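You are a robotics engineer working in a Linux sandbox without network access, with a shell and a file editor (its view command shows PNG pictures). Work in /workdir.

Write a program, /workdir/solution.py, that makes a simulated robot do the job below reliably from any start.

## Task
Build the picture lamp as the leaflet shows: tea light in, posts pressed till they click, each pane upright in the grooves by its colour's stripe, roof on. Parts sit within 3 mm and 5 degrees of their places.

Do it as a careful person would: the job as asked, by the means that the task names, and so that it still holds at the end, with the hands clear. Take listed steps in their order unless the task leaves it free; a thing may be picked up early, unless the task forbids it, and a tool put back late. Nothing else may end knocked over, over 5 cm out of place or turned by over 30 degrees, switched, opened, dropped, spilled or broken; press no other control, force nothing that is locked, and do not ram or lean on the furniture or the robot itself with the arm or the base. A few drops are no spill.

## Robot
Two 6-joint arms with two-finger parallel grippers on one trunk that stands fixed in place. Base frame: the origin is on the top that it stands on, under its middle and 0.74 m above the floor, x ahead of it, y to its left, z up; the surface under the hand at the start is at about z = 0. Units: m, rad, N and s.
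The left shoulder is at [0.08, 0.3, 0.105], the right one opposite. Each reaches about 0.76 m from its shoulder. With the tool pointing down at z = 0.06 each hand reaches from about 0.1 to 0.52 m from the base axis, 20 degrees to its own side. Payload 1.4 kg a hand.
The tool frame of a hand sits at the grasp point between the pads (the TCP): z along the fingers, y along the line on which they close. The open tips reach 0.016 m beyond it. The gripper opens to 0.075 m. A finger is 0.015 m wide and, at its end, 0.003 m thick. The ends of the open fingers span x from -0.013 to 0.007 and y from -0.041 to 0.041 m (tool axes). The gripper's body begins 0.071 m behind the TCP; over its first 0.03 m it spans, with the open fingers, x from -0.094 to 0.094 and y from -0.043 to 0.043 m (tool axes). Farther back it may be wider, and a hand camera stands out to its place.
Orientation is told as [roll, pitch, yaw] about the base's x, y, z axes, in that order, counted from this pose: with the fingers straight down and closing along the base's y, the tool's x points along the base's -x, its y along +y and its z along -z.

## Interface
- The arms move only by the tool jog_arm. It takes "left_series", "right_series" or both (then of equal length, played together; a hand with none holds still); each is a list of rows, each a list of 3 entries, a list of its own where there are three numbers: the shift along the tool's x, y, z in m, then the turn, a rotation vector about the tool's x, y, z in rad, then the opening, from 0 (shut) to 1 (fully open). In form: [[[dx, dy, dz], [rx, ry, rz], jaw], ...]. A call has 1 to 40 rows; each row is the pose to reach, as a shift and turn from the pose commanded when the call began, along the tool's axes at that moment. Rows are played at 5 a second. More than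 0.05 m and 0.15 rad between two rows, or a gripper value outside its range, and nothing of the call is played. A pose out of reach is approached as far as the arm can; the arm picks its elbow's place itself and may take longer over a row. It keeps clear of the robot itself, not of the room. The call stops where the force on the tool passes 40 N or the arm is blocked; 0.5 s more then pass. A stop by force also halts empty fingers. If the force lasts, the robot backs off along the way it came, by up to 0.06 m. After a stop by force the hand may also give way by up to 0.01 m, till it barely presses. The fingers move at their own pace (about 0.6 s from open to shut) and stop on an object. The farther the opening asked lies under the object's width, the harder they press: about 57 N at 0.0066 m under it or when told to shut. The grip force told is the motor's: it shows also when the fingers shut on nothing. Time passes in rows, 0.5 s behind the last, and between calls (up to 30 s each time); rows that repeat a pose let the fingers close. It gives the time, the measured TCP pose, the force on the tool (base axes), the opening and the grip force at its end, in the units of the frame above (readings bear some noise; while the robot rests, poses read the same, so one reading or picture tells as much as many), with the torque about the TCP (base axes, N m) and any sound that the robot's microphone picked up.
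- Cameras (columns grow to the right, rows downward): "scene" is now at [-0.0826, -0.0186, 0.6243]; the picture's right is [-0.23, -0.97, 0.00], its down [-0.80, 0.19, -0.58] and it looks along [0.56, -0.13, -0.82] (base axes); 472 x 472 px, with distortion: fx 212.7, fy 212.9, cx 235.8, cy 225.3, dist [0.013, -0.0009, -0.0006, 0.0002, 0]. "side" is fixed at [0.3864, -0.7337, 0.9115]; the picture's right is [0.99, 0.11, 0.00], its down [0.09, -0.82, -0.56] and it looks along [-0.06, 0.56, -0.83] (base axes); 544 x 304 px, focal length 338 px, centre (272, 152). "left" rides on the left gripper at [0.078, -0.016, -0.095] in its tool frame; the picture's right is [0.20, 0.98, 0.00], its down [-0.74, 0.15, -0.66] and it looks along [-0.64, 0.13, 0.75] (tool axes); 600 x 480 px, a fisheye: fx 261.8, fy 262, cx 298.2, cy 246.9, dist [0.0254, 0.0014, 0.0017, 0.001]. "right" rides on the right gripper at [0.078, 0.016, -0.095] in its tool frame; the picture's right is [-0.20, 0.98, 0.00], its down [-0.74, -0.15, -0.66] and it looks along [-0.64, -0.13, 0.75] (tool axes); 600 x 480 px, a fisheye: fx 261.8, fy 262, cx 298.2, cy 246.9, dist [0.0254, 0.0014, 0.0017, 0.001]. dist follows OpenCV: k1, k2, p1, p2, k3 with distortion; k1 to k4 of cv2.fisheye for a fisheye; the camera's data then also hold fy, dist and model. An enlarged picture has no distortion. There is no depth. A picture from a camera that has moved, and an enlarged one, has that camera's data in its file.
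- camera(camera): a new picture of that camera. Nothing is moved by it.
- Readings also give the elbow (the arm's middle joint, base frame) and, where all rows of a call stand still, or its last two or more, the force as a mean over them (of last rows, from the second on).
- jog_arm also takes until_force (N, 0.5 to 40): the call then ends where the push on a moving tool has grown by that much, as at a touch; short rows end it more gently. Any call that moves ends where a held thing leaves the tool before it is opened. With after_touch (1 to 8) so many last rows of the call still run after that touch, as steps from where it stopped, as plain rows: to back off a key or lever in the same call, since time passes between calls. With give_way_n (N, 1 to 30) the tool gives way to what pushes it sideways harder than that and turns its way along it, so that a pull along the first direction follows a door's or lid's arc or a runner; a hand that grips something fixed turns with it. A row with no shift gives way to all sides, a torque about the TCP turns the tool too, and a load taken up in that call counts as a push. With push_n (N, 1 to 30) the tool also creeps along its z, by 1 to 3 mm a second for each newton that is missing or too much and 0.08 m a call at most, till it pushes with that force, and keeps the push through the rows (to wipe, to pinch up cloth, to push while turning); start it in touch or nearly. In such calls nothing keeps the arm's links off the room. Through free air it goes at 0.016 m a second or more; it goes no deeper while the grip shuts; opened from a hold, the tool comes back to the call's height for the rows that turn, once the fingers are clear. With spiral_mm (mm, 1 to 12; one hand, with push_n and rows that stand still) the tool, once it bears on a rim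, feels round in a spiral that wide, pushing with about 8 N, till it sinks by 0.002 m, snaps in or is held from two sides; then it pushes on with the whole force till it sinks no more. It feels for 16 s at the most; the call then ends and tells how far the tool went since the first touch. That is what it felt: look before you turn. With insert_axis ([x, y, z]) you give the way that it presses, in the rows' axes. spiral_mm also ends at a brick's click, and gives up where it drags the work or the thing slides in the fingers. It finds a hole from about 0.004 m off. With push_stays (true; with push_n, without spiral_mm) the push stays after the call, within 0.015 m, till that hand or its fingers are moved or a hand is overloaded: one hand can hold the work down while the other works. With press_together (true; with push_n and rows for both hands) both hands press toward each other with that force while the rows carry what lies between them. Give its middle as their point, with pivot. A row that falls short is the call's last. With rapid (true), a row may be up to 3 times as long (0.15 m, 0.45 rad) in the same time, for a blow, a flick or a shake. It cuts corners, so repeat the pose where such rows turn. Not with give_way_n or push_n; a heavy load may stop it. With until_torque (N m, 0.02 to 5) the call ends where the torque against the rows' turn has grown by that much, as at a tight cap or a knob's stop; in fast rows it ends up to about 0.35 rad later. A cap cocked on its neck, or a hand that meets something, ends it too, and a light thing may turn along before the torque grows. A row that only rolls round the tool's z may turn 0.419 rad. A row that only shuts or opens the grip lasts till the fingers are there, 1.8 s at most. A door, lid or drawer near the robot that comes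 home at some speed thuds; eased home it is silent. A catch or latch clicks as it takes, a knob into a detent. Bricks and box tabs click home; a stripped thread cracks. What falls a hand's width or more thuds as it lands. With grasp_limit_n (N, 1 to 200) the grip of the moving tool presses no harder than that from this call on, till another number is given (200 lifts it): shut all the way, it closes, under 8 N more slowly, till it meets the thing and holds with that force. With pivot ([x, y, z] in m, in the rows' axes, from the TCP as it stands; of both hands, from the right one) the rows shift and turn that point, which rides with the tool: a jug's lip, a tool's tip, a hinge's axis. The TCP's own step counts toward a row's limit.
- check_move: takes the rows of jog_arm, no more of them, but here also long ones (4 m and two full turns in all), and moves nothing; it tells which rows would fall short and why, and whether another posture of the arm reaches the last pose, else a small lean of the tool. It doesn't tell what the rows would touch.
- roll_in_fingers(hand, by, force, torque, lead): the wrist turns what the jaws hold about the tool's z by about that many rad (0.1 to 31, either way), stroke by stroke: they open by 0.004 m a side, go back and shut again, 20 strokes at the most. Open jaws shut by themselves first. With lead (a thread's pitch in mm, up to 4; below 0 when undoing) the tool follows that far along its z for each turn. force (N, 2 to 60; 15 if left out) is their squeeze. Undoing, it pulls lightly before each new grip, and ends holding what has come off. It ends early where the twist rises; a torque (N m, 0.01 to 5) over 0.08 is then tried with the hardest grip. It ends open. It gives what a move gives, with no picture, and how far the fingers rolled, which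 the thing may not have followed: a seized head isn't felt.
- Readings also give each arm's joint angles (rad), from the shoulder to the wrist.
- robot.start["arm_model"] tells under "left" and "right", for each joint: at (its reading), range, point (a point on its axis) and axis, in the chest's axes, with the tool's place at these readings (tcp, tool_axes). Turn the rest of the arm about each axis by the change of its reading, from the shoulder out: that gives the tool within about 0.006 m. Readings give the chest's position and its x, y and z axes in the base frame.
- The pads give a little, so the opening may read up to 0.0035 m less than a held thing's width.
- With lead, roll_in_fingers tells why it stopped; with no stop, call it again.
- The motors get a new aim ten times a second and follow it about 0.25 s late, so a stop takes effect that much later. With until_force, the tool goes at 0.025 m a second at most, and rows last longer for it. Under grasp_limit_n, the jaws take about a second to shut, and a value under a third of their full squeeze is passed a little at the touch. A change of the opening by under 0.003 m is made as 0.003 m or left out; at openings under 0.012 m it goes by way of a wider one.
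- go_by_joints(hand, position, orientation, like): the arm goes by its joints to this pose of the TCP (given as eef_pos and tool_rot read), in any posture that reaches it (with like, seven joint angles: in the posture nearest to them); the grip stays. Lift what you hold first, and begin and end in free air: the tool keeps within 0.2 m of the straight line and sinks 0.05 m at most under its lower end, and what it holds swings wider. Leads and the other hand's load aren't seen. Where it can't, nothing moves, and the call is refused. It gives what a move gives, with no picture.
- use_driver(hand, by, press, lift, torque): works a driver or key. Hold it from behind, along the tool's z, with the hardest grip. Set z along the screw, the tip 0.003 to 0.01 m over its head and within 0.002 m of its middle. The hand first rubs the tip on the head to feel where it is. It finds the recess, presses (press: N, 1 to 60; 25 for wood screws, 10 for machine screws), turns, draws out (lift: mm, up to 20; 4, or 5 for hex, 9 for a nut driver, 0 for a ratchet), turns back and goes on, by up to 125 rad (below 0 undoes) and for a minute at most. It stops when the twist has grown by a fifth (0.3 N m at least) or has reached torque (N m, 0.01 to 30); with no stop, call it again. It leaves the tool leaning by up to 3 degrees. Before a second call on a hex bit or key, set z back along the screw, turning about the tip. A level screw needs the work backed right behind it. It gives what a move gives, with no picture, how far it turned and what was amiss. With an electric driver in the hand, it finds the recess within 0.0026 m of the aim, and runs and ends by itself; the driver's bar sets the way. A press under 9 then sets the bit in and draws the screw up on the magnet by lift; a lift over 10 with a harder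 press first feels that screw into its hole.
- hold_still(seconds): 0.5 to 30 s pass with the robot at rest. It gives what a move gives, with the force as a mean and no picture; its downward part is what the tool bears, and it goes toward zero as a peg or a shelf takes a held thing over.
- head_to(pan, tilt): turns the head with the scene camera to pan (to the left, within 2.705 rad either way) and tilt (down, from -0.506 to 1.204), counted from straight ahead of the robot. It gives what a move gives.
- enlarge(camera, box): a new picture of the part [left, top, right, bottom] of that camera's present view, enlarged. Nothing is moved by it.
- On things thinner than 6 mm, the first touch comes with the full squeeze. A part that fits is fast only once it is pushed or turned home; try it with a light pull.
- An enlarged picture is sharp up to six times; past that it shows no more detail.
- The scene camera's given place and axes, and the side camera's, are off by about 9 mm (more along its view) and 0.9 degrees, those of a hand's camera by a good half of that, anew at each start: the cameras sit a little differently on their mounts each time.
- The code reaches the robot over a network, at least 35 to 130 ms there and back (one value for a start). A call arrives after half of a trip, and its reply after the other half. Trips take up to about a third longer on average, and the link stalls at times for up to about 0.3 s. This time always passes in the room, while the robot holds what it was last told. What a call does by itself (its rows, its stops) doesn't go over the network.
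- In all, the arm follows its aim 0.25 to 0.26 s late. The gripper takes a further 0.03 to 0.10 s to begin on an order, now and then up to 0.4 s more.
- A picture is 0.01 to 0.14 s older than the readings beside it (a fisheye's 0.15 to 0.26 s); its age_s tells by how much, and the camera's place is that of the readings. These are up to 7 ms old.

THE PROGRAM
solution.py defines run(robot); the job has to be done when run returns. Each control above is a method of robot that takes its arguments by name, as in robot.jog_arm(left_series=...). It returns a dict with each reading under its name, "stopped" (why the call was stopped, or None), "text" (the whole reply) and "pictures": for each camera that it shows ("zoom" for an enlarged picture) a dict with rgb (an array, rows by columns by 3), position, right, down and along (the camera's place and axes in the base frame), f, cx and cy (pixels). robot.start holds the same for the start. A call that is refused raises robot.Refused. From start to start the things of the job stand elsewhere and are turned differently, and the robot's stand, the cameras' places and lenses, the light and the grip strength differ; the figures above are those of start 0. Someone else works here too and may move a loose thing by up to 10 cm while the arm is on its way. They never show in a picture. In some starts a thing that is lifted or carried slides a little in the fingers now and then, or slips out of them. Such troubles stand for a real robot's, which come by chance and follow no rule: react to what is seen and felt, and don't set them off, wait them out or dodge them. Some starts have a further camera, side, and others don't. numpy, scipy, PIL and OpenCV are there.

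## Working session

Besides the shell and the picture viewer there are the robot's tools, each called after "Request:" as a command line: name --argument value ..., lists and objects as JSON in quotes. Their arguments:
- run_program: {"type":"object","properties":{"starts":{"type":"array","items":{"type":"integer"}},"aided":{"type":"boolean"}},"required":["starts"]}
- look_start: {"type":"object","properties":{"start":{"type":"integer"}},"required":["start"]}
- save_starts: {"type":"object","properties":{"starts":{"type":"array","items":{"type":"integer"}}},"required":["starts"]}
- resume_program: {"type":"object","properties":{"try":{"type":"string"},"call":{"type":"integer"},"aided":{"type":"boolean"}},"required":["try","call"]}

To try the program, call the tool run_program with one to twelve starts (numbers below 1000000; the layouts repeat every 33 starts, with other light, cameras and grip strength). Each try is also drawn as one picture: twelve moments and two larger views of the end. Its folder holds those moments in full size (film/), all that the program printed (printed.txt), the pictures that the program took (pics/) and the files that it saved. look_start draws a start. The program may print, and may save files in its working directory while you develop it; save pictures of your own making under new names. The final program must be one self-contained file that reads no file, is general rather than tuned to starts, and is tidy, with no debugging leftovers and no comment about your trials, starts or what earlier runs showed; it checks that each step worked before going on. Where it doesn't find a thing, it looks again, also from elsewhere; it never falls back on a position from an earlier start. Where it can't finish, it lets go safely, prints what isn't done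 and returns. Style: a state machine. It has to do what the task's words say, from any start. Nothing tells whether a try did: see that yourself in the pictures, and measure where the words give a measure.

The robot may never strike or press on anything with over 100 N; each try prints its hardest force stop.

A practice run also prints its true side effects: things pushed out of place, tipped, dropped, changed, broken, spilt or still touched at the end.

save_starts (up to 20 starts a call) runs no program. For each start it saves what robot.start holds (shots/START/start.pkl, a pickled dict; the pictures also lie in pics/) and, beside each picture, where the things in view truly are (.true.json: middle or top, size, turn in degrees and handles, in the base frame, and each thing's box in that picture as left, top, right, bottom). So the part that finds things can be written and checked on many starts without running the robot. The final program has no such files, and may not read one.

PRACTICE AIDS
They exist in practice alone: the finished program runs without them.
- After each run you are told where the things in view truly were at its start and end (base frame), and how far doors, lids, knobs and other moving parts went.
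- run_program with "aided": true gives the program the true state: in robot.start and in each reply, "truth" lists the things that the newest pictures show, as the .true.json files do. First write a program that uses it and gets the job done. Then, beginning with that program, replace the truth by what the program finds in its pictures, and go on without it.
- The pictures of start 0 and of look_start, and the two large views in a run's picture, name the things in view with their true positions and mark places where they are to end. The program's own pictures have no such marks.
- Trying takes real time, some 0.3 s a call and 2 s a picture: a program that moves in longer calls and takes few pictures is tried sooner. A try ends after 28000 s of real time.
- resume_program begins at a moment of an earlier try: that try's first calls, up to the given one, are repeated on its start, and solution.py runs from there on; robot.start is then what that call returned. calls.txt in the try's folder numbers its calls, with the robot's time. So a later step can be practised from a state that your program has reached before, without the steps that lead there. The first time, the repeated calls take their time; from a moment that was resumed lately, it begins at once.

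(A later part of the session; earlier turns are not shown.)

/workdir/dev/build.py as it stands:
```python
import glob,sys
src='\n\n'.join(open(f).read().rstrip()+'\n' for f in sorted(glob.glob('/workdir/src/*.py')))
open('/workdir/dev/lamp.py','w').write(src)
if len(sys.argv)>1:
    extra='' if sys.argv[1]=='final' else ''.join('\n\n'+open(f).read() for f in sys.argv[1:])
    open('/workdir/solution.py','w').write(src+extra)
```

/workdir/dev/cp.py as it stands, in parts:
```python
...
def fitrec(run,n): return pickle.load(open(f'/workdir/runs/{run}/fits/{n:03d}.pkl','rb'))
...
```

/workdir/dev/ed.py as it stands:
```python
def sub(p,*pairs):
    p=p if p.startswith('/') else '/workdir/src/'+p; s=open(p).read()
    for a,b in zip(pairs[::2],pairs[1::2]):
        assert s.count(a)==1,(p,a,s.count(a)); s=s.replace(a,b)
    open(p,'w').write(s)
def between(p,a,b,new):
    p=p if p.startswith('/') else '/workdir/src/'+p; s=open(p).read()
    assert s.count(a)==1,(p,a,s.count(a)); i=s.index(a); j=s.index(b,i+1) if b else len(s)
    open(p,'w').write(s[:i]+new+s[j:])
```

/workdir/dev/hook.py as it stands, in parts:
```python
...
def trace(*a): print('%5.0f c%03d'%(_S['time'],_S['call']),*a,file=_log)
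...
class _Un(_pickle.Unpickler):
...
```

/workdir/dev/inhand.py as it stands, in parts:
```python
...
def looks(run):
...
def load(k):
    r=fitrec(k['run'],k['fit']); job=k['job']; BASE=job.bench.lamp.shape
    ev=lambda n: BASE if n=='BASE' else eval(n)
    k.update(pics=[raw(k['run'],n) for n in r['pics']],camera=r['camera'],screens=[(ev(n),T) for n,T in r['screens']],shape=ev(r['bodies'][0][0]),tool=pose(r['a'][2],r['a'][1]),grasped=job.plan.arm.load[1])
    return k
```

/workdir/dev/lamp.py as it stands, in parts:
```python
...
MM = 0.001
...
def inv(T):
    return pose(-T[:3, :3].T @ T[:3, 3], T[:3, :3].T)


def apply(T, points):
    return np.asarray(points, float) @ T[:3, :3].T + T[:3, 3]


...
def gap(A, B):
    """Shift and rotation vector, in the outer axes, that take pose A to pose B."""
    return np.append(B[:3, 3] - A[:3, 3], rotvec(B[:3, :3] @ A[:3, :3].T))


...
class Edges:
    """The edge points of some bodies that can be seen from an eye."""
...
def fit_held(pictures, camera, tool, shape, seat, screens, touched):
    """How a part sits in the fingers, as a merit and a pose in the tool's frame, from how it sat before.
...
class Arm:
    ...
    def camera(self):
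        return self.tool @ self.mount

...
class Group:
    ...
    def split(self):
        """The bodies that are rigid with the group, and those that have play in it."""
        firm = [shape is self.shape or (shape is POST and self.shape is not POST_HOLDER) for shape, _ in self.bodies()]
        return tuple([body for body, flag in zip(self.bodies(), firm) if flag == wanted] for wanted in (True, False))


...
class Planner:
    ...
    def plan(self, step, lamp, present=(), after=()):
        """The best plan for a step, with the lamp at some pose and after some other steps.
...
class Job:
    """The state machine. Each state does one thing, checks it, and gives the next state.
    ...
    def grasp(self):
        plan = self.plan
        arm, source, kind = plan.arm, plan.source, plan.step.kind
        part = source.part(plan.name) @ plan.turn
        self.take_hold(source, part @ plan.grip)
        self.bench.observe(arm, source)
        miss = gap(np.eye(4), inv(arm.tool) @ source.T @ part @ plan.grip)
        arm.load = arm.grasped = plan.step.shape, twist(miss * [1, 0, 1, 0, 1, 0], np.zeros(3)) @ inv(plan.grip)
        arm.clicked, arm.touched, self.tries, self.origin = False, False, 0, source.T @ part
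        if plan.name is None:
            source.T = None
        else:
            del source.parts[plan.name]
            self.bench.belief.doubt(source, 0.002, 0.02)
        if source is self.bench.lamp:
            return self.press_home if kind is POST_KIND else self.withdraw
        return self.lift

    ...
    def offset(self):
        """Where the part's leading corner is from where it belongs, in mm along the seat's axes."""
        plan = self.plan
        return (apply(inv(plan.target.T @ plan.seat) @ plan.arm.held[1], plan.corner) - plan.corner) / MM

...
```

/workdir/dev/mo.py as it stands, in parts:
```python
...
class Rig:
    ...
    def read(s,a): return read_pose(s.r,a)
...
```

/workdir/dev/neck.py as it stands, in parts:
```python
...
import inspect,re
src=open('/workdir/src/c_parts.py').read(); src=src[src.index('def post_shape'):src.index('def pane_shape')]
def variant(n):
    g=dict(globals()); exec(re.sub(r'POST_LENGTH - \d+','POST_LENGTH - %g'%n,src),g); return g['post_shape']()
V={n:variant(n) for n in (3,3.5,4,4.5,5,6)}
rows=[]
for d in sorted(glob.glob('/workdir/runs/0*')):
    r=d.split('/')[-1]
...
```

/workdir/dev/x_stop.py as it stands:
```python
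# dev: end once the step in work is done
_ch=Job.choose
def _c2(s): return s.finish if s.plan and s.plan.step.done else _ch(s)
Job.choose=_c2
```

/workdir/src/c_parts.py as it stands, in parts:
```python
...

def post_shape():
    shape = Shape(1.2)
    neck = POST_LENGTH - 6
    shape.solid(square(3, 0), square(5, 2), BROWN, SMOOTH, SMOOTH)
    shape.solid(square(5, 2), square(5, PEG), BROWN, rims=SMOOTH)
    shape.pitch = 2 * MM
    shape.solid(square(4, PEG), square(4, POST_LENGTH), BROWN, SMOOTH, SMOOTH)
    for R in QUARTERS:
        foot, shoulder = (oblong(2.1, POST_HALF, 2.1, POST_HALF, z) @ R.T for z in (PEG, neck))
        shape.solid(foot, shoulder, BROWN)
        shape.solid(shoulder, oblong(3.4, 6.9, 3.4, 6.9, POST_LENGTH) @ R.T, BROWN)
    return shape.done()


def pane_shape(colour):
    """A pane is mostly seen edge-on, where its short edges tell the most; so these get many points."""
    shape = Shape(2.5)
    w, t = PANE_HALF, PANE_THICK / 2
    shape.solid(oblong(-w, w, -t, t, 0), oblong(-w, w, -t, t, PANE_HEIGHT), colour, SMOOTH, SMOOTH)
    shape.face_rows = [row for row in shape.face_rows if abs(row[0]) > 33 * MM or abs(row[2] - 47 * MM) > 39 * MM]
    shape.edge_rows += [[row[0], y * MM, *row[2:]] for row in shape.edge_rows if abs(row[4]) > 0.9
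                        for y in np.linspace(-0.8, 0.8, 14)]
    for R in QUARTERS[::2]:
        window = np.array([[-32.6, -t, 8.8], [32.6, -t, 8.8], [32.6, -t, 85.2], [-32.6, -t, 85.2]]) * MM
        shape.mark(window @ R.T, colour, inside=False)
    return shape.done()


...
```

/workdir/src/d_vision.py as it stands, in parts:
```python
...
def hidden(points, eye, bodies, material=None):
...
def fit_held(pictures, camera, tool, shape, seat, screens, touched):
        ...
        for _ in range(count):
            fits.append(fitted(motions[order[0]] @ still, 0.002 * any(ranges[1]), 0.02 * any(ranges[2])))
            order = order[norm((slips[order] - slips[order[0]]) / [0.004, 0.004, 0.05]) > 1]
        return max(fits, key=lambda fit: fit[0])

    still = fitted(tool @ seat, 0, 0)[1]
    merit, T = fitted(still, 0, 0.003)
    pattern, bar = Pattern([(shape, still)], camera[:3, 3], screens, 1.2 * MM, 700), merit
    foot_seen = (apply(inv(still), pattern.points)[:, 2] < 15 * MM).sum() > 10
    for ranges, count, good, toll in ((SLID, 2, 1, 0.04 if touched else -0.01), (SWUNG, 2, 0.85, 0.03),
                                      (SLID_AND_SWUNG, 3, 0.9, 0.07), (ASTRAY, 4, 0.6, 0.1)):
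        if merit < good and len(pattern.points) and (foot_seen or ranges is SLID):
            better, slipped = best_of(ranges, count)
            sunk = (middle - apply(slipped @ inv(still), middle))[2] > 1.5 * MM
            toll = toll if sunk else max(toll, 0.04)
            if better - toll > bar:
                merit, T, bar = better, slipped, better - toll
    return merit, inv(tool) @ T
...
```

```bash
cd /workdir && cat dev/slip_replay.py dev/slip_test.py | cut -c1-220; cat dev/inhand.py | cut -c1-200
```

```text
exec(open('/workdir/dev/inhand.py').read())
import inspect as _i
src=open('/workdir/dev/lamp.py').read(); src=src[src.index('def fit_held'):src.index('def enlarged')]
def variant(*pairs):
    s=src
    for a,b in pairs: assert a in s,a; s=s.replace(a,b)
    g=dict(globals()); exec(s,g); return g['fit_held']
V=[fit_held,variant(('(SLID_AND_SWUNG, 3, 0.75, 0.06)','(SLID_AND_SWUNG, 3, 0.92, 0.04)'))]
def desc(k,seat):
    g=gap(np.eye(4),seat@inv(k['grasped'])); R=k['grasped'][:3,:3]; d=g[:3]@R*1000
    return np.array([d[0],-d[2],np.degrees(g[4])])
runs=sorted(glob.glob('/workdir/runs/'+sys.argv[1]))[int(sys.argv[2])::2]
for run in runs:
    run=run.split('/')[-1]
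    for job,ks in itertools.groupby(looks(run),key=lambda k:id(k['job'])):
        ks=[load(k) for k in list(ks)[:3]]; rows=[]
        for f in V:
            seat=ks[0]['grasped']; row=[]
            for k in ks:
                m,s=f(k['pics'],k['camera'],k['tool'],k['shape'],seat,k['screens'],False)
                if m>.4: seat=s
                row.append([m,*desc(k,seat)])
            rows.append(row)
        rows=np.array(rows)
        if abs(rows[:,:,1:]).max()>1.7:
            print(run[-3:],ks[0]['call'],ks[0]['name'],*[' '.join('%2.0f(%.0f,%.1f,%.1f)'%(r[0]*100,*r[1:]) for r in row)+' |' for row in rows],flush=True)
exec(open('/workdir/dev/inhand.py').read())
import time
def desc(k,seat):
    g=gap(np.eye(4),seat@inv(k['grasped'])); R=k['grasped'][:3,:3]; d=g[:3]@R*1000
    return d[0],d[1],-d[2],np.degrees(g[4])
if __name__=='__main__':
  rng=np.random.default_rng(0); res=collections.defaultdict(list)
  for run in sorted(glob.glob('/workdir/runs/'+sys.argv[1])):
    run=run.split('/')[-1]; last=None
    for k in looks(run):
        if k['state']!='carry' or k['job'] is last: continue
        last=k['job']; load(k); kind=k['name'].split()[-1 if 'pane' in k['name'] else 0]
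        f=lambda seat: fit_held(k['pics'],k['camera'],k['tool'],k['shape'],seat,k['screens'],False)
        t=time.time(); sup,seat=f(k['grasped']); t=time.time()-t; d=desc(k,seat); res[kind+' plain'].append((sup,*d,t))
        if abs(d[0])>.3 or abs(d[2])>.3 or abs(d[3])>1.2: print(run,k['call'],k['name'],'%.2f'%sup,np.round(d,1))
        c=k['job'].plan.corner
        for lab,sx,sw in (('down',0,0),('any',2,.05)):
            s=rng.uniform(2,8 if kind in('tea','roof') else 12); x=rng.normal()*sx; w=rng.normal()*sw
            slip=twist(np.append(seat[:3,:3]@[x*MM,0,-s*MM],[0,w,0]),np.zeros(3))
            start=twist(gap(np.eye(4),seat@inv(k['grasped']))*[1,0,1,0,1,0],np.zeros(3))@k['grasped']
            s2,got=f(inv(slip)@start); e=(apply(inv(seat)@got,c)-c)*1000
            res[kind+' '+lab].append((abs(e[0]),abs(e[1]),abs(e[2]),abs(np.degrees(gap(seat,got)[4]))))
  for n,v in sorted(res.items()):
    v=np.array(v)
    if 'plain' in n: print(n,len(v),'support min/median',v[:,0].min().round(2),np.median(v[:,0]).round(2),'median',np.median(v[:,1:],0),'mad',1.48*np.median(abs(v[:,1:5]-np.median(v[:,1:5],0)),0))
    else: print(n,'median',np.median(v,0),'p90',np.percentile(v,90,0),'max',v.max(0))
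# dataset of in-hand looks
exec(open('/workdir/dev/cp.py').read())
import re
def looks(run):
    out=[]; fits=[]; name=None
    for l in open(f'/workdir/runs/{run}/trace.txt'):
        w=l.split()
        if len(w)<4: continue
        if w[2]=='==':
            state=w[3]
            if state=='reach': name=' '.join(w[4:6]); job=None
            if state=='carry' and job is None: job=cp(f'{run}/cp/{int(w[1][1:]):04d}_carry')
        if w[2]=='kf': fits=[]
        if w[2]=='fit': fits.append(int(w[3]))
        if w[2]=='watch' and job and fits: out.append(dict(run=run,call=int(w[1][1:]),name=name,state=state,fit=fits[0],job=job,line=l))
    return out
def load(k):
    r=fitrec(k['run'],k['fit']); job=k['job']; BASE=job.bench.lamp.shape
    ev=lambda n: BASE if n=='BASE' else eval(n)
    k.update(pics=[raw(k['run'],n) for n in r['pics']],camera=r['camera'],screens=[(ev(n),T) for n,T in r['screens']],shape=ev(r['bodies'][0][0]),tool=pose(r['a'][2],r['a'][1]),grasped=job.plan.arm.lo
    return k
```

```bash
cd /workdir && cat > dev/neck2.py <<'E'
exec(open('/workdir/dev/inhand.py').read())
src=open('/workdir/src/c_parts.py').read(); src=src[src.index('def post_shape'):src.index('def pane_shape')]
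def variant(n):
    g=dict(globals()); exec(re.sub(r'POST_LENGTH - \d+','POST_LENGTH - %g'%n,src),g); return g['post_shape']()
V=[variant(6),variant(4)]
def desc(k,seat):
    g=gap(np.eye(4),inv(k['grasped'])@seat); return np.array([g[0]*1000,g[2]*1000,np.degrees(g[4])])
runs=[r for r in sorted(glob.glob('/workdir/runs/0*')) if r.split('/')[-1][:3] in ('038','047','052')][int(sys.argv[1])::2]
for run in runs:
    run=run.split('/')[-1]
    for job,ks in itertools.groupby(looks(run),key=lambda k:id(k['job'])):
        ks=list(ks)
        if 'post' not in ks[0]['name']: continue
        wd=sum(k['state']=='withdraw' for k in ks); last=re.findall(r'-?\d+\.\d*',ks[-1]['line'])
        ks=[load(k) for k in itertools.takewhile(lambda k:k['state'] in('carry','line_up'),ks)][:4]; rows=[]
        for sh in V:
            seat=ks[0]['grasped']; row=[]
            for k in ks:
                m,s=fit_held(k['pics'],k['camera'],k['tool'],sh,seat,k['screens'],False)
                if m>.4: seat=s
                row.append([m,*desc(k,seat)])
            rows.append(row)
        rows=np.array(rows)
        if abs(rows[:,:,1:]).max()>1.0 or wd:
            print(run[-3:],ks[0]['call'],'wd',wd,'true x %.1f z %.1f'%(float(last[12])-float(last[0])-gap(inv(ks[0]['job'].plan.grip),ks[0]['grasped'])[0]*1000,0) if 0 else '',*[' '.join('%2.0f(%.1f,%.1f)'%(r[0]*100,*r[1:3]) for r in row[[0,-1]])+' |' for row in rows],flush=True)
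E
(python3 dev/neck2.py 0 > /tmp/n0 & python3 dev/neck2.py 1 > /tmp/n1; wait); cat /tmp/n0 /tmp/n1 | sort
```

```text
231 174 wd 1  78(0.0,-2.1) 81(-0.0,-2.1) | 79(0.0,-2.1) 81(-0.0,-2.1) |
231 76 wd 0  83(0.0,-1.6) 85(0.6,-1.6) | 85(0.0,-1.6) 85(0.6,-1.6) |
236 141 wd 0  80(0.0,-3.8) 83(-0.2,-3.8) | 84(0.0,-3.1) 88(-0.8,-3.1) |
236 187 wd 0  88(1.2,-2.9) 87(1.2,-2.9) | 90(1.2,-2.9) 90(1.2,-2.9) |
236 246 wd 0  74(-0.5,0.0) 84(1.0,-2.2) | 76(0.0,-2.4) 87(1.1,-2.3) |
236 79 wd 0  82(0.2,-0.0) 84(0.2,-0.0) | 82(-0.0,-1.7) 88(0.5,-1.7) |
239 275 wd 0  82(-0.0,2.3) 81(0.7,2.3) | 83(-0.0,2.4) 83(0.5,2.4) |
239 90 wd 0  78(-0.1,0.0) 81(-0.2,-0.8) | 87(0.8,-1.1) 85(0.7,-1.1) |
245 136 wd 0  78(-0.0,-5.8) 78(-0.0,-5.8) | 89(-1.2,-4.3) 88(-1.2,-4.3) |
245 75 wd 0  85(-0.0,-0.8) 82(-0.0,-0.8) | 89(-0.0,-1.1) 89(0.2,-1.1) |
252 133 wd 0  88(0.0,0.0) 89(0.0,0.0) | 88(-0.0,-1.5) 90(0.1,-1.5) |
252 187 wd 0  89(0.4,-1.8) 89(0.4,-1.8) | 89(-0.0,-1.8) 91(0.4,-1.8) |
252 76 wd 0  85(0.2,-0.0) 83(0.6,-0.0) | 92(2.1,-1.6) 93(2.1,-1.6) |
253 184 wd 1  81(-0.5,0.0) 76(-0.7,0.0) | 80(-0.4,0.0) 77(-0.7,0.0) |
253 268 wd 0  74(-1.0,0.0) 72(-1.0,0.0) | 73(-1.0,0.0) 71(-1.0,0.0) |
253 319 wd 0  82(0.0,-0.6) 86(0.0,-0.6) | 83(0.0,-0.6) 88(3.6,-4.8) |
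253 74 wd 1  83(-0.3,0.0) 82(-0.2,0.0) | 85(-0.4,0.0) 89(-0.5,0.3) |
260 75 wd 0  74(-0.2,0.0) 72(-0.4,0.0) | 75(-0.2,0.0) 79(0.4,-1.1) |
264 74 wd 0  80(-0.1,0.0) 84(0.4,-1.8) | 80(-0.1,0.0) 86(0.4,-1.9) |
268 150 wd 0  85(-0.2,0.0) 83(-0.2,-2.7) | 92(0.6,-0.9) 91(0.5,-0.9) |
268 255 wd 0  83(-0.0,-1.0) 85(0.2,-1.0) | 86(0.2,-1.2) 85(0.4,-1.2) |
269 119 wd 0  88(-0.0,-3.5) 84(0.9,-3.5) | 91(-0.0,-1.3) 90(-0.5,-1.3) |
269 165 wd 0  89(5.6,-6.7) 88(5.5,-6.7) | 89(5.5,-6.7) 88(5.5,-6.7) |
269 214 wd 0  85(-0.0,-1.7) 85(0.4,-1.7) | 87(-0.0,-1.9) 87(0.4,-1.9) |
270 77 wd 0  75(0.5,0.0) 74(0.3,0.0) | 82(0.0,1.0) 80(-0.4,1.0) |
271 127 wd 0  77(-0.0,-2.3) 80(0.0,-2.3) | 77(-0.0,-2.1) 80(-0.1,-2.1) |
272 214 wd 0  76(0.0,-2.6) 75(-0.0,-2.6) | 79(-0.0,-2.6) 78(0.0,-2.6) |
273 250 wd 0  77(0.0,-1.7) 80(-0.4,-1.7) | 82(0.0,-1.5) 84(-0.7,-1.5) |
274 128 wd 0  76(-0.2,0.0) 74(-0.3,0.0) | 79(0.0,-1.2) 82(0.6,-1.2) |
276 94 wd 1  82(0.1,0.0) 82(0.1,0.0) | 86(0.1,0.0) 92(0.1,0.4) |
277 101 wd 0  78(0.0,-0.0) 74(0.1,0.0) | 83(1.3,-1.5) 84(1.4,-1.5) |
277 146 wd 1  80(0.3,0.0) 78(0.3,0.0) | 82(0.3,0.0) 83(0.5,-0.3) |
277 275 wd 0  76(0.2,0.0) 76(0.2,0.0) | 84(1.1,-1.3) 84(1.1,-1.3) |
280 180 wd 1  76(0.0,-1.5) 78(-0.3,-1.5) | 85(-1.4,0.8) 84(-1.4,0.8) |
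280 78 wd 0  80(-0.0,2.6) 79(0.1,2.6) | 87(1.4,0.8) 86(1.3,0.8) |
281 175 wd 0  81(-0.0,-2.2) 83(0.2,-2.2) | 82(-0.0,-2.3) 83(0.2,-2.3) |
282 152 wd 3  79(-0.1,-0.0) 76(-0.2,-0.0) | 83(-0.1,-0.0) 79(-0.2,-0.0) |
282 361 wd 0  85(0.1,0.0) 85(-0.0,-0.0) | 93(0.8,-1.0) 93(0.7,-1.0) |
283 252 wd 0  81(0.0,-1.1) 79(-0.2,-1.1) | 85(0.0,-1.3) 83(-0.1,-1.3) |
285 77 wd 0  79(0.2,-0.0) 80(0.2,-0.0) | 89(1.4,-1.4) 87(1.4,-1.4) |
286 269 wd 22  78(-0.1,0.0) 74(4.3,-1.5) | 82(-0.1,0.0) 76(-0.1,-0.7) |
```

```bash
cd /workdir && python3 - <<'E'
s=open('dev/neck2.py').read()
a=s.index("        if abs(rows"); s=s[:a]+'''        seated_x=float(last[0]); inhand=float(last[12]); g0=gap(inv(ks[0]['job'].plan.grip),ks[0]['grasped'])
        f=glob.glob('/workdir/runs/%s/cp/%04d_press_home.pkl'%(run,lastcall))
        if f:
            e=_Un(open(f[0],'rb')).load()[0]; d=desc(ks[0],e.plan.arm.load[1]); o=e.offset()
            print(run[-3:],ks[0]['call'],wd,d[0]-o[0],d[1]-o[2]+1.4,*rows[0,-1,1:3],*rows[1,-1,1:3],flush=True)
'''
s=s.replace("wd=sum(","lastcall=ks[-1]['call']; wd=sum(").replace('ks)][:4]','ks)]')
open('dev/neck3.py','w').write(s)
E
(python3 dev/neck3.py 0 > /tmp/n0 & python3 dev/neck3.py 1 > /tmp/n1; wait); python3 - <<'E'
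import numpy as np
np.set_printoptions(precision=1,suppress=True,linewidth=200)
A=np.vstack([np.loadtxt('/tmp/n0'),np.loadtxt('/tmp/n1')]); e6=A[:,5:7]-A[:,3:5]; e4=A[:,7:9]-A[:,3:5]
for e in (e6,e4): print(len(e),np.round(np.sqrt((e**2).mean(0)),2).tolist(),(abs(e[:,0])>1).sum(),(abs(e[:,0])>1.5).sum())
k=abs(e6[:,0]-e4[:,0])>.7; print(np.column_stack([A[k,:3],e6[k],e4[k]]))
E
```

```text
135 [0.48, 0.68] 4 2
135 [0.55, 0.5] 3 2
[[253.  319.    0.    0.8   2.2   4.2  -0.4]
 [260.   75.    0.   -0.6   0.7   0.2  -0.4]
 [268.  150.    0.    2.2  -1.6   0.6   0.1]
 [270.   77.    0.    0.3   0.1  -0.4   1.1]
 [272.  105.    0.   -0.3   0.4   0.4  -0.4]
 [272.  279.    0.   -0.6   0.1   0.2  -0.7]
 [274.  128.    0.    0.    0.9   0.9  -0.4]
 [280.   78.    0.   -1.    2.    0.2   0.2]
 [280.  180.    1.    0.9  -1.8  -0.2   0.6]
 [282.   92.    0.   -0.8   1.    0.1   0. ]
 [282.  361.    0.   -0.2   0.5   0.6  -0.6]
 [234.   79.    0.   -0.4   0.8   0.4  -0.2]
 [252.   76.    0.   -0.5  -0.1   1.   -0.1]
 [255.   81.    0.    0.1  -0.1   0.9  -1.1]
 [269.  119.    0.    1.1  -2.1  -0.3   0.1]
 [273.  198.    0.   -0.3  -0.2   0.5  -1.1]
 [277.  101.    0.   -0.9   1.5   0.4  -0. ]
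 [277.  275.    0.   -0.2   0.2   0.7  -1. ]
 [285.   77.    0.   -0.5   1.2   0.7  -0.2]]
```

```bash
cd /workdir && sed -i 's/neck = POST_LENGTH - 6/neck = POST_LENGTH - 4/' src/c_parts.py && python3 dev/build.py && cat > /tmp/t.py <<'E'
exec(open('/workdir/dev/inhand.py').read())
for run in ('038_start253','052_start286'):
  for job,ks in itertools.groupby(looks(run),key=lambda k:id(k['job'])):
    ks=list(ks)[:14]; o=[]
    for k in ks:
        r=fitrec(run,k['fit']); load(k); T=r['bodies'][0][1]; eye=k['camera'][:3,3]
        n=[(apply(inv(T),Edges([(k['shape'],T)],eye,sc).points)[:,2]<15*MM).sum() for sc in (k['screens'],())]
        o.append('%s%.0f'%(k['state'][0],100*n[0]/n[1]))
    print(ks[0]['name'],ks[0]['call'],*o)
E
python3 /tmp/t.py
```

```text
tea light 28 c91 l91 l91 e60 e9 e38 l36
post 1 74 c100 l100 l100 l100 l87 l100 l93 l100 e84 e92 e92 w100 l100 l100
post 4 184 c100 l100 l100 l100 e59 e100 e100 w100 l100 l100 l100 e77 e58 e53
post 2 268 c100 l100 l100 e100 e59 e59 l53
post 3 319 c100 l96 l50 l28 l0 l0 l0 e11 e0 e0 l0
green pane 381 c100 l100 l100 e74 e72 e54 l43 l28
red pane 438 c100 l100 l100 e74 e71 e63 l51 l35
blue pane 509 c100 l100 l100 e72 e69 e54 l38 l23
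yellow pane 566 c100 l100 l100 l100 l100 e100 e71 e62 l48 l34
roof left 631 c100 l100 l100 e100 e100 e100 l100
tea light 28 c86 l86 l86 l79 l86 l87 l91 e44 e5 e2 l18
post 1 95 c100 l100 l100 l100 e57 e58 e51 l47
post 4 146 c100 l100 l100 l100 l100 l100 l100 l100 e100 e56 e56 l53
post 2 212 c100 l100 l100 l100 l100 e58 e62 e51 l48
post 3 269 c100 l43 l0 l0 l0 l0 l26 l0 e0 e0 e0 w0 l40 l50
```

```bash
cd /workdir && cat > /tmp/e.py <<'E'
exec(open('/workdir/dev/ed.py').read())
sub('d_vision.py','''    foot_seen = (apply(inv(still), pattern.points)[:, 2] < 15 * MM).sum() > 10
''','''    points = Edges([(shape, still)], camera[:3, 3]).points
    foot = points[apply(inv(still), points)[:, 2] < 15 * MM]
    foot_seen = hidden(foot, camera[:3, 3], screens).sum() < len(foot) * (0.7 if touched else 0.25)
''')
E
python3 /tmp/e.py && python3 dev/build.py && (python3 dev/neck3.py 0 > /tmp/n0 & python3 dev/neck3.py 1 > /tmp/n1; wait); python3 - <<'E'
import numpy as np
np.set_printoptions(precision=1,suppress=True,linewidth=200)
A=np.vstack([np.loadtxt('/tmp/n0'),np.loadtxt('/tmp/n1')]); e6=A[:,5:7]-A[:,3:5]; e4=A[:,7:9]-A[:,3:5]
for e in (e6,e4): print(len(e),np.round(np.sqrt((e**2).mean(0)),2).tolist(),(abs(e[:,0])>1).sum(),(abs(e[:,0])>1.5).sum())
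k=(abs(e4[:,0])>.9)|(A[:,2]>0); print(np.column_stack([A[k,:3],e6[k],e4[k]]))
E
cat > dev/x_old.py <<'E'
_G=_Un(open('/workdir/runs/052_start286/cp/0265_carry.pkl','rb'))
_S['robot']=None; _G=_G.load()[0].plan.arm.load
_wd=Job.withdraw
def _wd2(s):
    if not getattr(s.plan.arm,'grasped',None): s.plan.arm.grasped=_G
    return _wd(s)
Job.withdraw=_wd2
E
python3 dev/build.py dev/hook.py dev/x_stop.py dev/x_old.py; ls /workdir/runs/052_start286/cp/0314_withdraw.pkl > dev/resume.txt
```

```text
135 [0.48, 0.68] 4 2
135 [0.42, 0.58] 2 1
[[231.  174.    1.    0.2  -0.5   0.2  -0.5]
 [253.   74.    1.    0.6  -0.3   0.3   0. ]
 [253.  184.    1.    0.4  -0.3   0.4  -0.3]
 [274.  128.    0.    0.    0.9   0.9  -0.4]
 [276.   94.    1.   -0.2   0.1  -0.5   0.5]
 [278.  175.    0.   -1.    1.4  -1.    1.4]
 [280.  180.    1.    0.9  -1.8  -0.2   0.6]
 [282.  152.    3.   -0.2   0.6  -0.2   0.6]
 [252.   76.    0.   -0.5  -0.1   1.   -0.1]
 [269.  165.    0.    2.5  -2.3   2.4  -2.3]
 [277.  146.    1.   -0.3   0.1  -0.1  -0.2]]
```

Request:
resume_program --try "052_start286" --call 314

```text
start 286: the program ran to its end; ended at 533 s after 295 calls; force stops 0; side effects: none; picture: runs/055_start286/film.png
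truly, at the start (base frame, m): picture lamp base middle [0.472, -0.022, 0.013], turned 2.0 degrees; electric tea light middle [0.172, -0.019, 0.018], turned -116.0 degrees; red picture pane middle [0.425, -0.265, 0.054], turned -120.0 degrees; blue picture pane middle [0.355, -0.225, 0.054], turned -120.0 degrees; green picture pane middle [0.464, -0.287, 0.054], turned -120.0 degrees; yellow picture pane middle [0.391, -0.246, 0.054], turned -120.0 degrees; picture lamp roof middle [0.431, 0.323, 0.028], turned 42.0 degrees; corner post middle [0.253, 0.289, 0.06], turned -118.0 degrees; corner post middle [0.232, 0.249, 0.06], turned -118.0 degrees; corner post middle [0.211, 0.21, 0.06], turned -118.0 degrees; corner post middle [0.189, 0.17, 0.06], turned -118.0 degrees; pane holder middle [0.408, -0.255, 0.012], turned -120.0 degrees; post holder middle [0.221, 0.23, 0.015], turned -118.0 degrees; picture lamp leaflet middle [0.695, 0.094, 0.133], turned -79.0 degrees
truly, at the end (base frame, m): picture lamp base middle [0.473, -0.022, 0.013], turned 2.0 degrees; electric tea light middle [0.472, -0.022, 0.037], turned -141.0 degrees; red picture pane middle [0.425, -0.265, 0.054], turned -120.0 degrees; blue picture pane middle [0.355, -0.225, 0.054], turned -120.0 degrees; green picture pane middle [0.464, -0.287, 0.054], turned -120.0 degrees; yellow picture pane middle [0.391, -0.246, 0.054], turned -120.0 degrees; picture lamp roof middle [0.431, 0.323, 0.028], turned 42.0 degrees; corner post middle [0.427, -0.072, 0.064], turned -178.0 degrees; corner post middle [0.519, 0.028, 0.064], turned -178.0 degrees; corner post middle [0.423, 0.024, 0.064], turned -178.0 degrees; corner post middle [0.523, -0.068, 0.064], turned -177.0 degrees; pane holder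 middle [0.408, -0.255, 0.012], turned -120.0 degrees
DEV c504 the post 3 does not go in
Not done: blue pane, green pane, yellow pane, red pane, roof ().
```

```bash
cd /workdir && cat > dev/brief.sh <<'E'
#!/bin/bash
# brief trace of a run: dev/brief.sh RUNPREFIX [lines]
grep -hv '   fit\|   kf\|find pic' /workdir/runs/$1*/trace.txt | awk '/watch/{w=$0; next} /== (enter|withdraw)/{print substr(w,1,200)" >"$4; next} /line_up/{next} {print}' | sed 's/rot \[[^]]*\]//; s/lag \[[^]]*\]//; s/  */ /g' | cut -c1-135 | head -${2:-30}
E
chmod +x dev/brief.sh; dev/brief.sh 055
```

```text
 >withdraw
 327 c334 watch [ 0. -0.1 12.1] F [-0.5 -0.1 -2. ] inhand [ 6.6 0.7 -2.8 | -1.1 3.9 -0.9] open 15.1 >enter
 332 c341 watch [-0.5 -0.3 9.7] F [3.5 4.3 5.7] inhand [ 6.6 0.4 -2.8 | -1.0 3.9 -1.1] open 15.1 >withdraw
 339 c353 watch [-1.4 -0.4 11.9] F [2.3 4.1 0.8] inhand [ 6.7 0.8 -3.0 | -1.2 3.9 -0.9] open 15.1 >enter
 342 c359 watch [-1. 0.2 9.7] F [2.1 4. 6.1] inhand [ 6.7 0.2 -2.9 | -1.0 3.9 -1.2] open 15.1 >withdraw
 357 c387 watch [ 0.3 -0.7 12.3] F [-2.6 -4.5 -1.2] inhand [ 1.1 0.8 0.9 | -1.0 0.1 -0.7] open 15.1 >enter
 360 c392 watch [-0.1 -1.1 10.4] F [3.5 5.1 8.2] inhand [ 1.2 0.8 0.8 | -1.0 0.1 -0.7] open 15.1 >withdraw
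 375 c420 watch [-0.7 -0.9 11.3] F [3.8 3.9 1.8] inhand [ 1.3 0.8 1.0 | -1.0 0.3 -0.6] open 15.1 >enter
 380 c427 SLIP [ 0.0 0.0 -0.2 | 0.1 3.5 -0.0] 0.92 touched
 380 c427 watch [-6.6 -1. 9.9] F [3.1 5.8 7.5] inhand [ 6.0 0.7 -2.5 | -0.9 3.8 -0.6] open 15.1 >withdraw
 389 c439 watch [-0.7 0.5 11.1] F [4.6 5.7 2. ] inhand [ 6.1 1.0 -2.6 | -1.2 3.8 -0.7] open 15.1 >enter
 394 c446 watch [ 0.1 -0. 9.7] F [2.3 4.9 4.7] inhand [ 6.1 0.9 -2.6 | -1.1 3.9 -0.8] open 15.1 >withdraw
 410 c474 watch [-1.4 -0.6 12.2] F [ 0.4 -0.2 2.2] inhand [ 0.5 0.9 1.0 | -1.0 -0.3 -0.6] open 15.1 >enter
 412 c478 watch [-2.1 -1.6 10.7] F [2.8 4.8 7.7] inhand [ 0.5 0.8 1.0 | -1.0 -0.3 -0.8] open 15.1 >withdraw
 423 c498 watch [ 1.2 0.2 11.2] F [-2.6 -3.4 -1.1] inhand [ 0.5 0.9 1.6 | -0.9 -0.2 -0.5] open 15.1 >enter
 426 c503 watch [ 1. -0.1 9.9] F [3.9 5.6 7.1] inhand [ 0.6 0.8 1.6 | -0.9 -0.1 -0.6] open 15.1 >withdraw
 428 c504 !! SETBACK Setback('the post 3 does not go in')
 428 c504 == recover
 438 c509 == survey
 443 c517 == rethink
 443 c517 == put_back
 443 c517 == carry
 451 c521 SLIP [ -0.0 -0.3 0.0 | 0.6 2.3 0.7] 0.91 touched
 456 c529 watch [-0.8 -0.3 18.4] F [ 0.1 -1.3 1.1] inhand [ 3.6 0.4 -0.9 | -0.4 2.2 -0.1] open 15.1 >enter
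 465 c543 == lower
 470 c551 == set_down
 472 c552 == release
 473 c553 jog left 1 {'grasp_limit_n': 200} F [-0.6, -0.4, 0.2] open 0.0361 {}
 475 c554 == choose
 475 c554 == reach post 3 left tilt 37 z 94 cost 0.92
```

```bash
cd /workdir && cp -r src bak/src055 && python3 dev/build.py dev/hook.py
```

```text
(no output)
```

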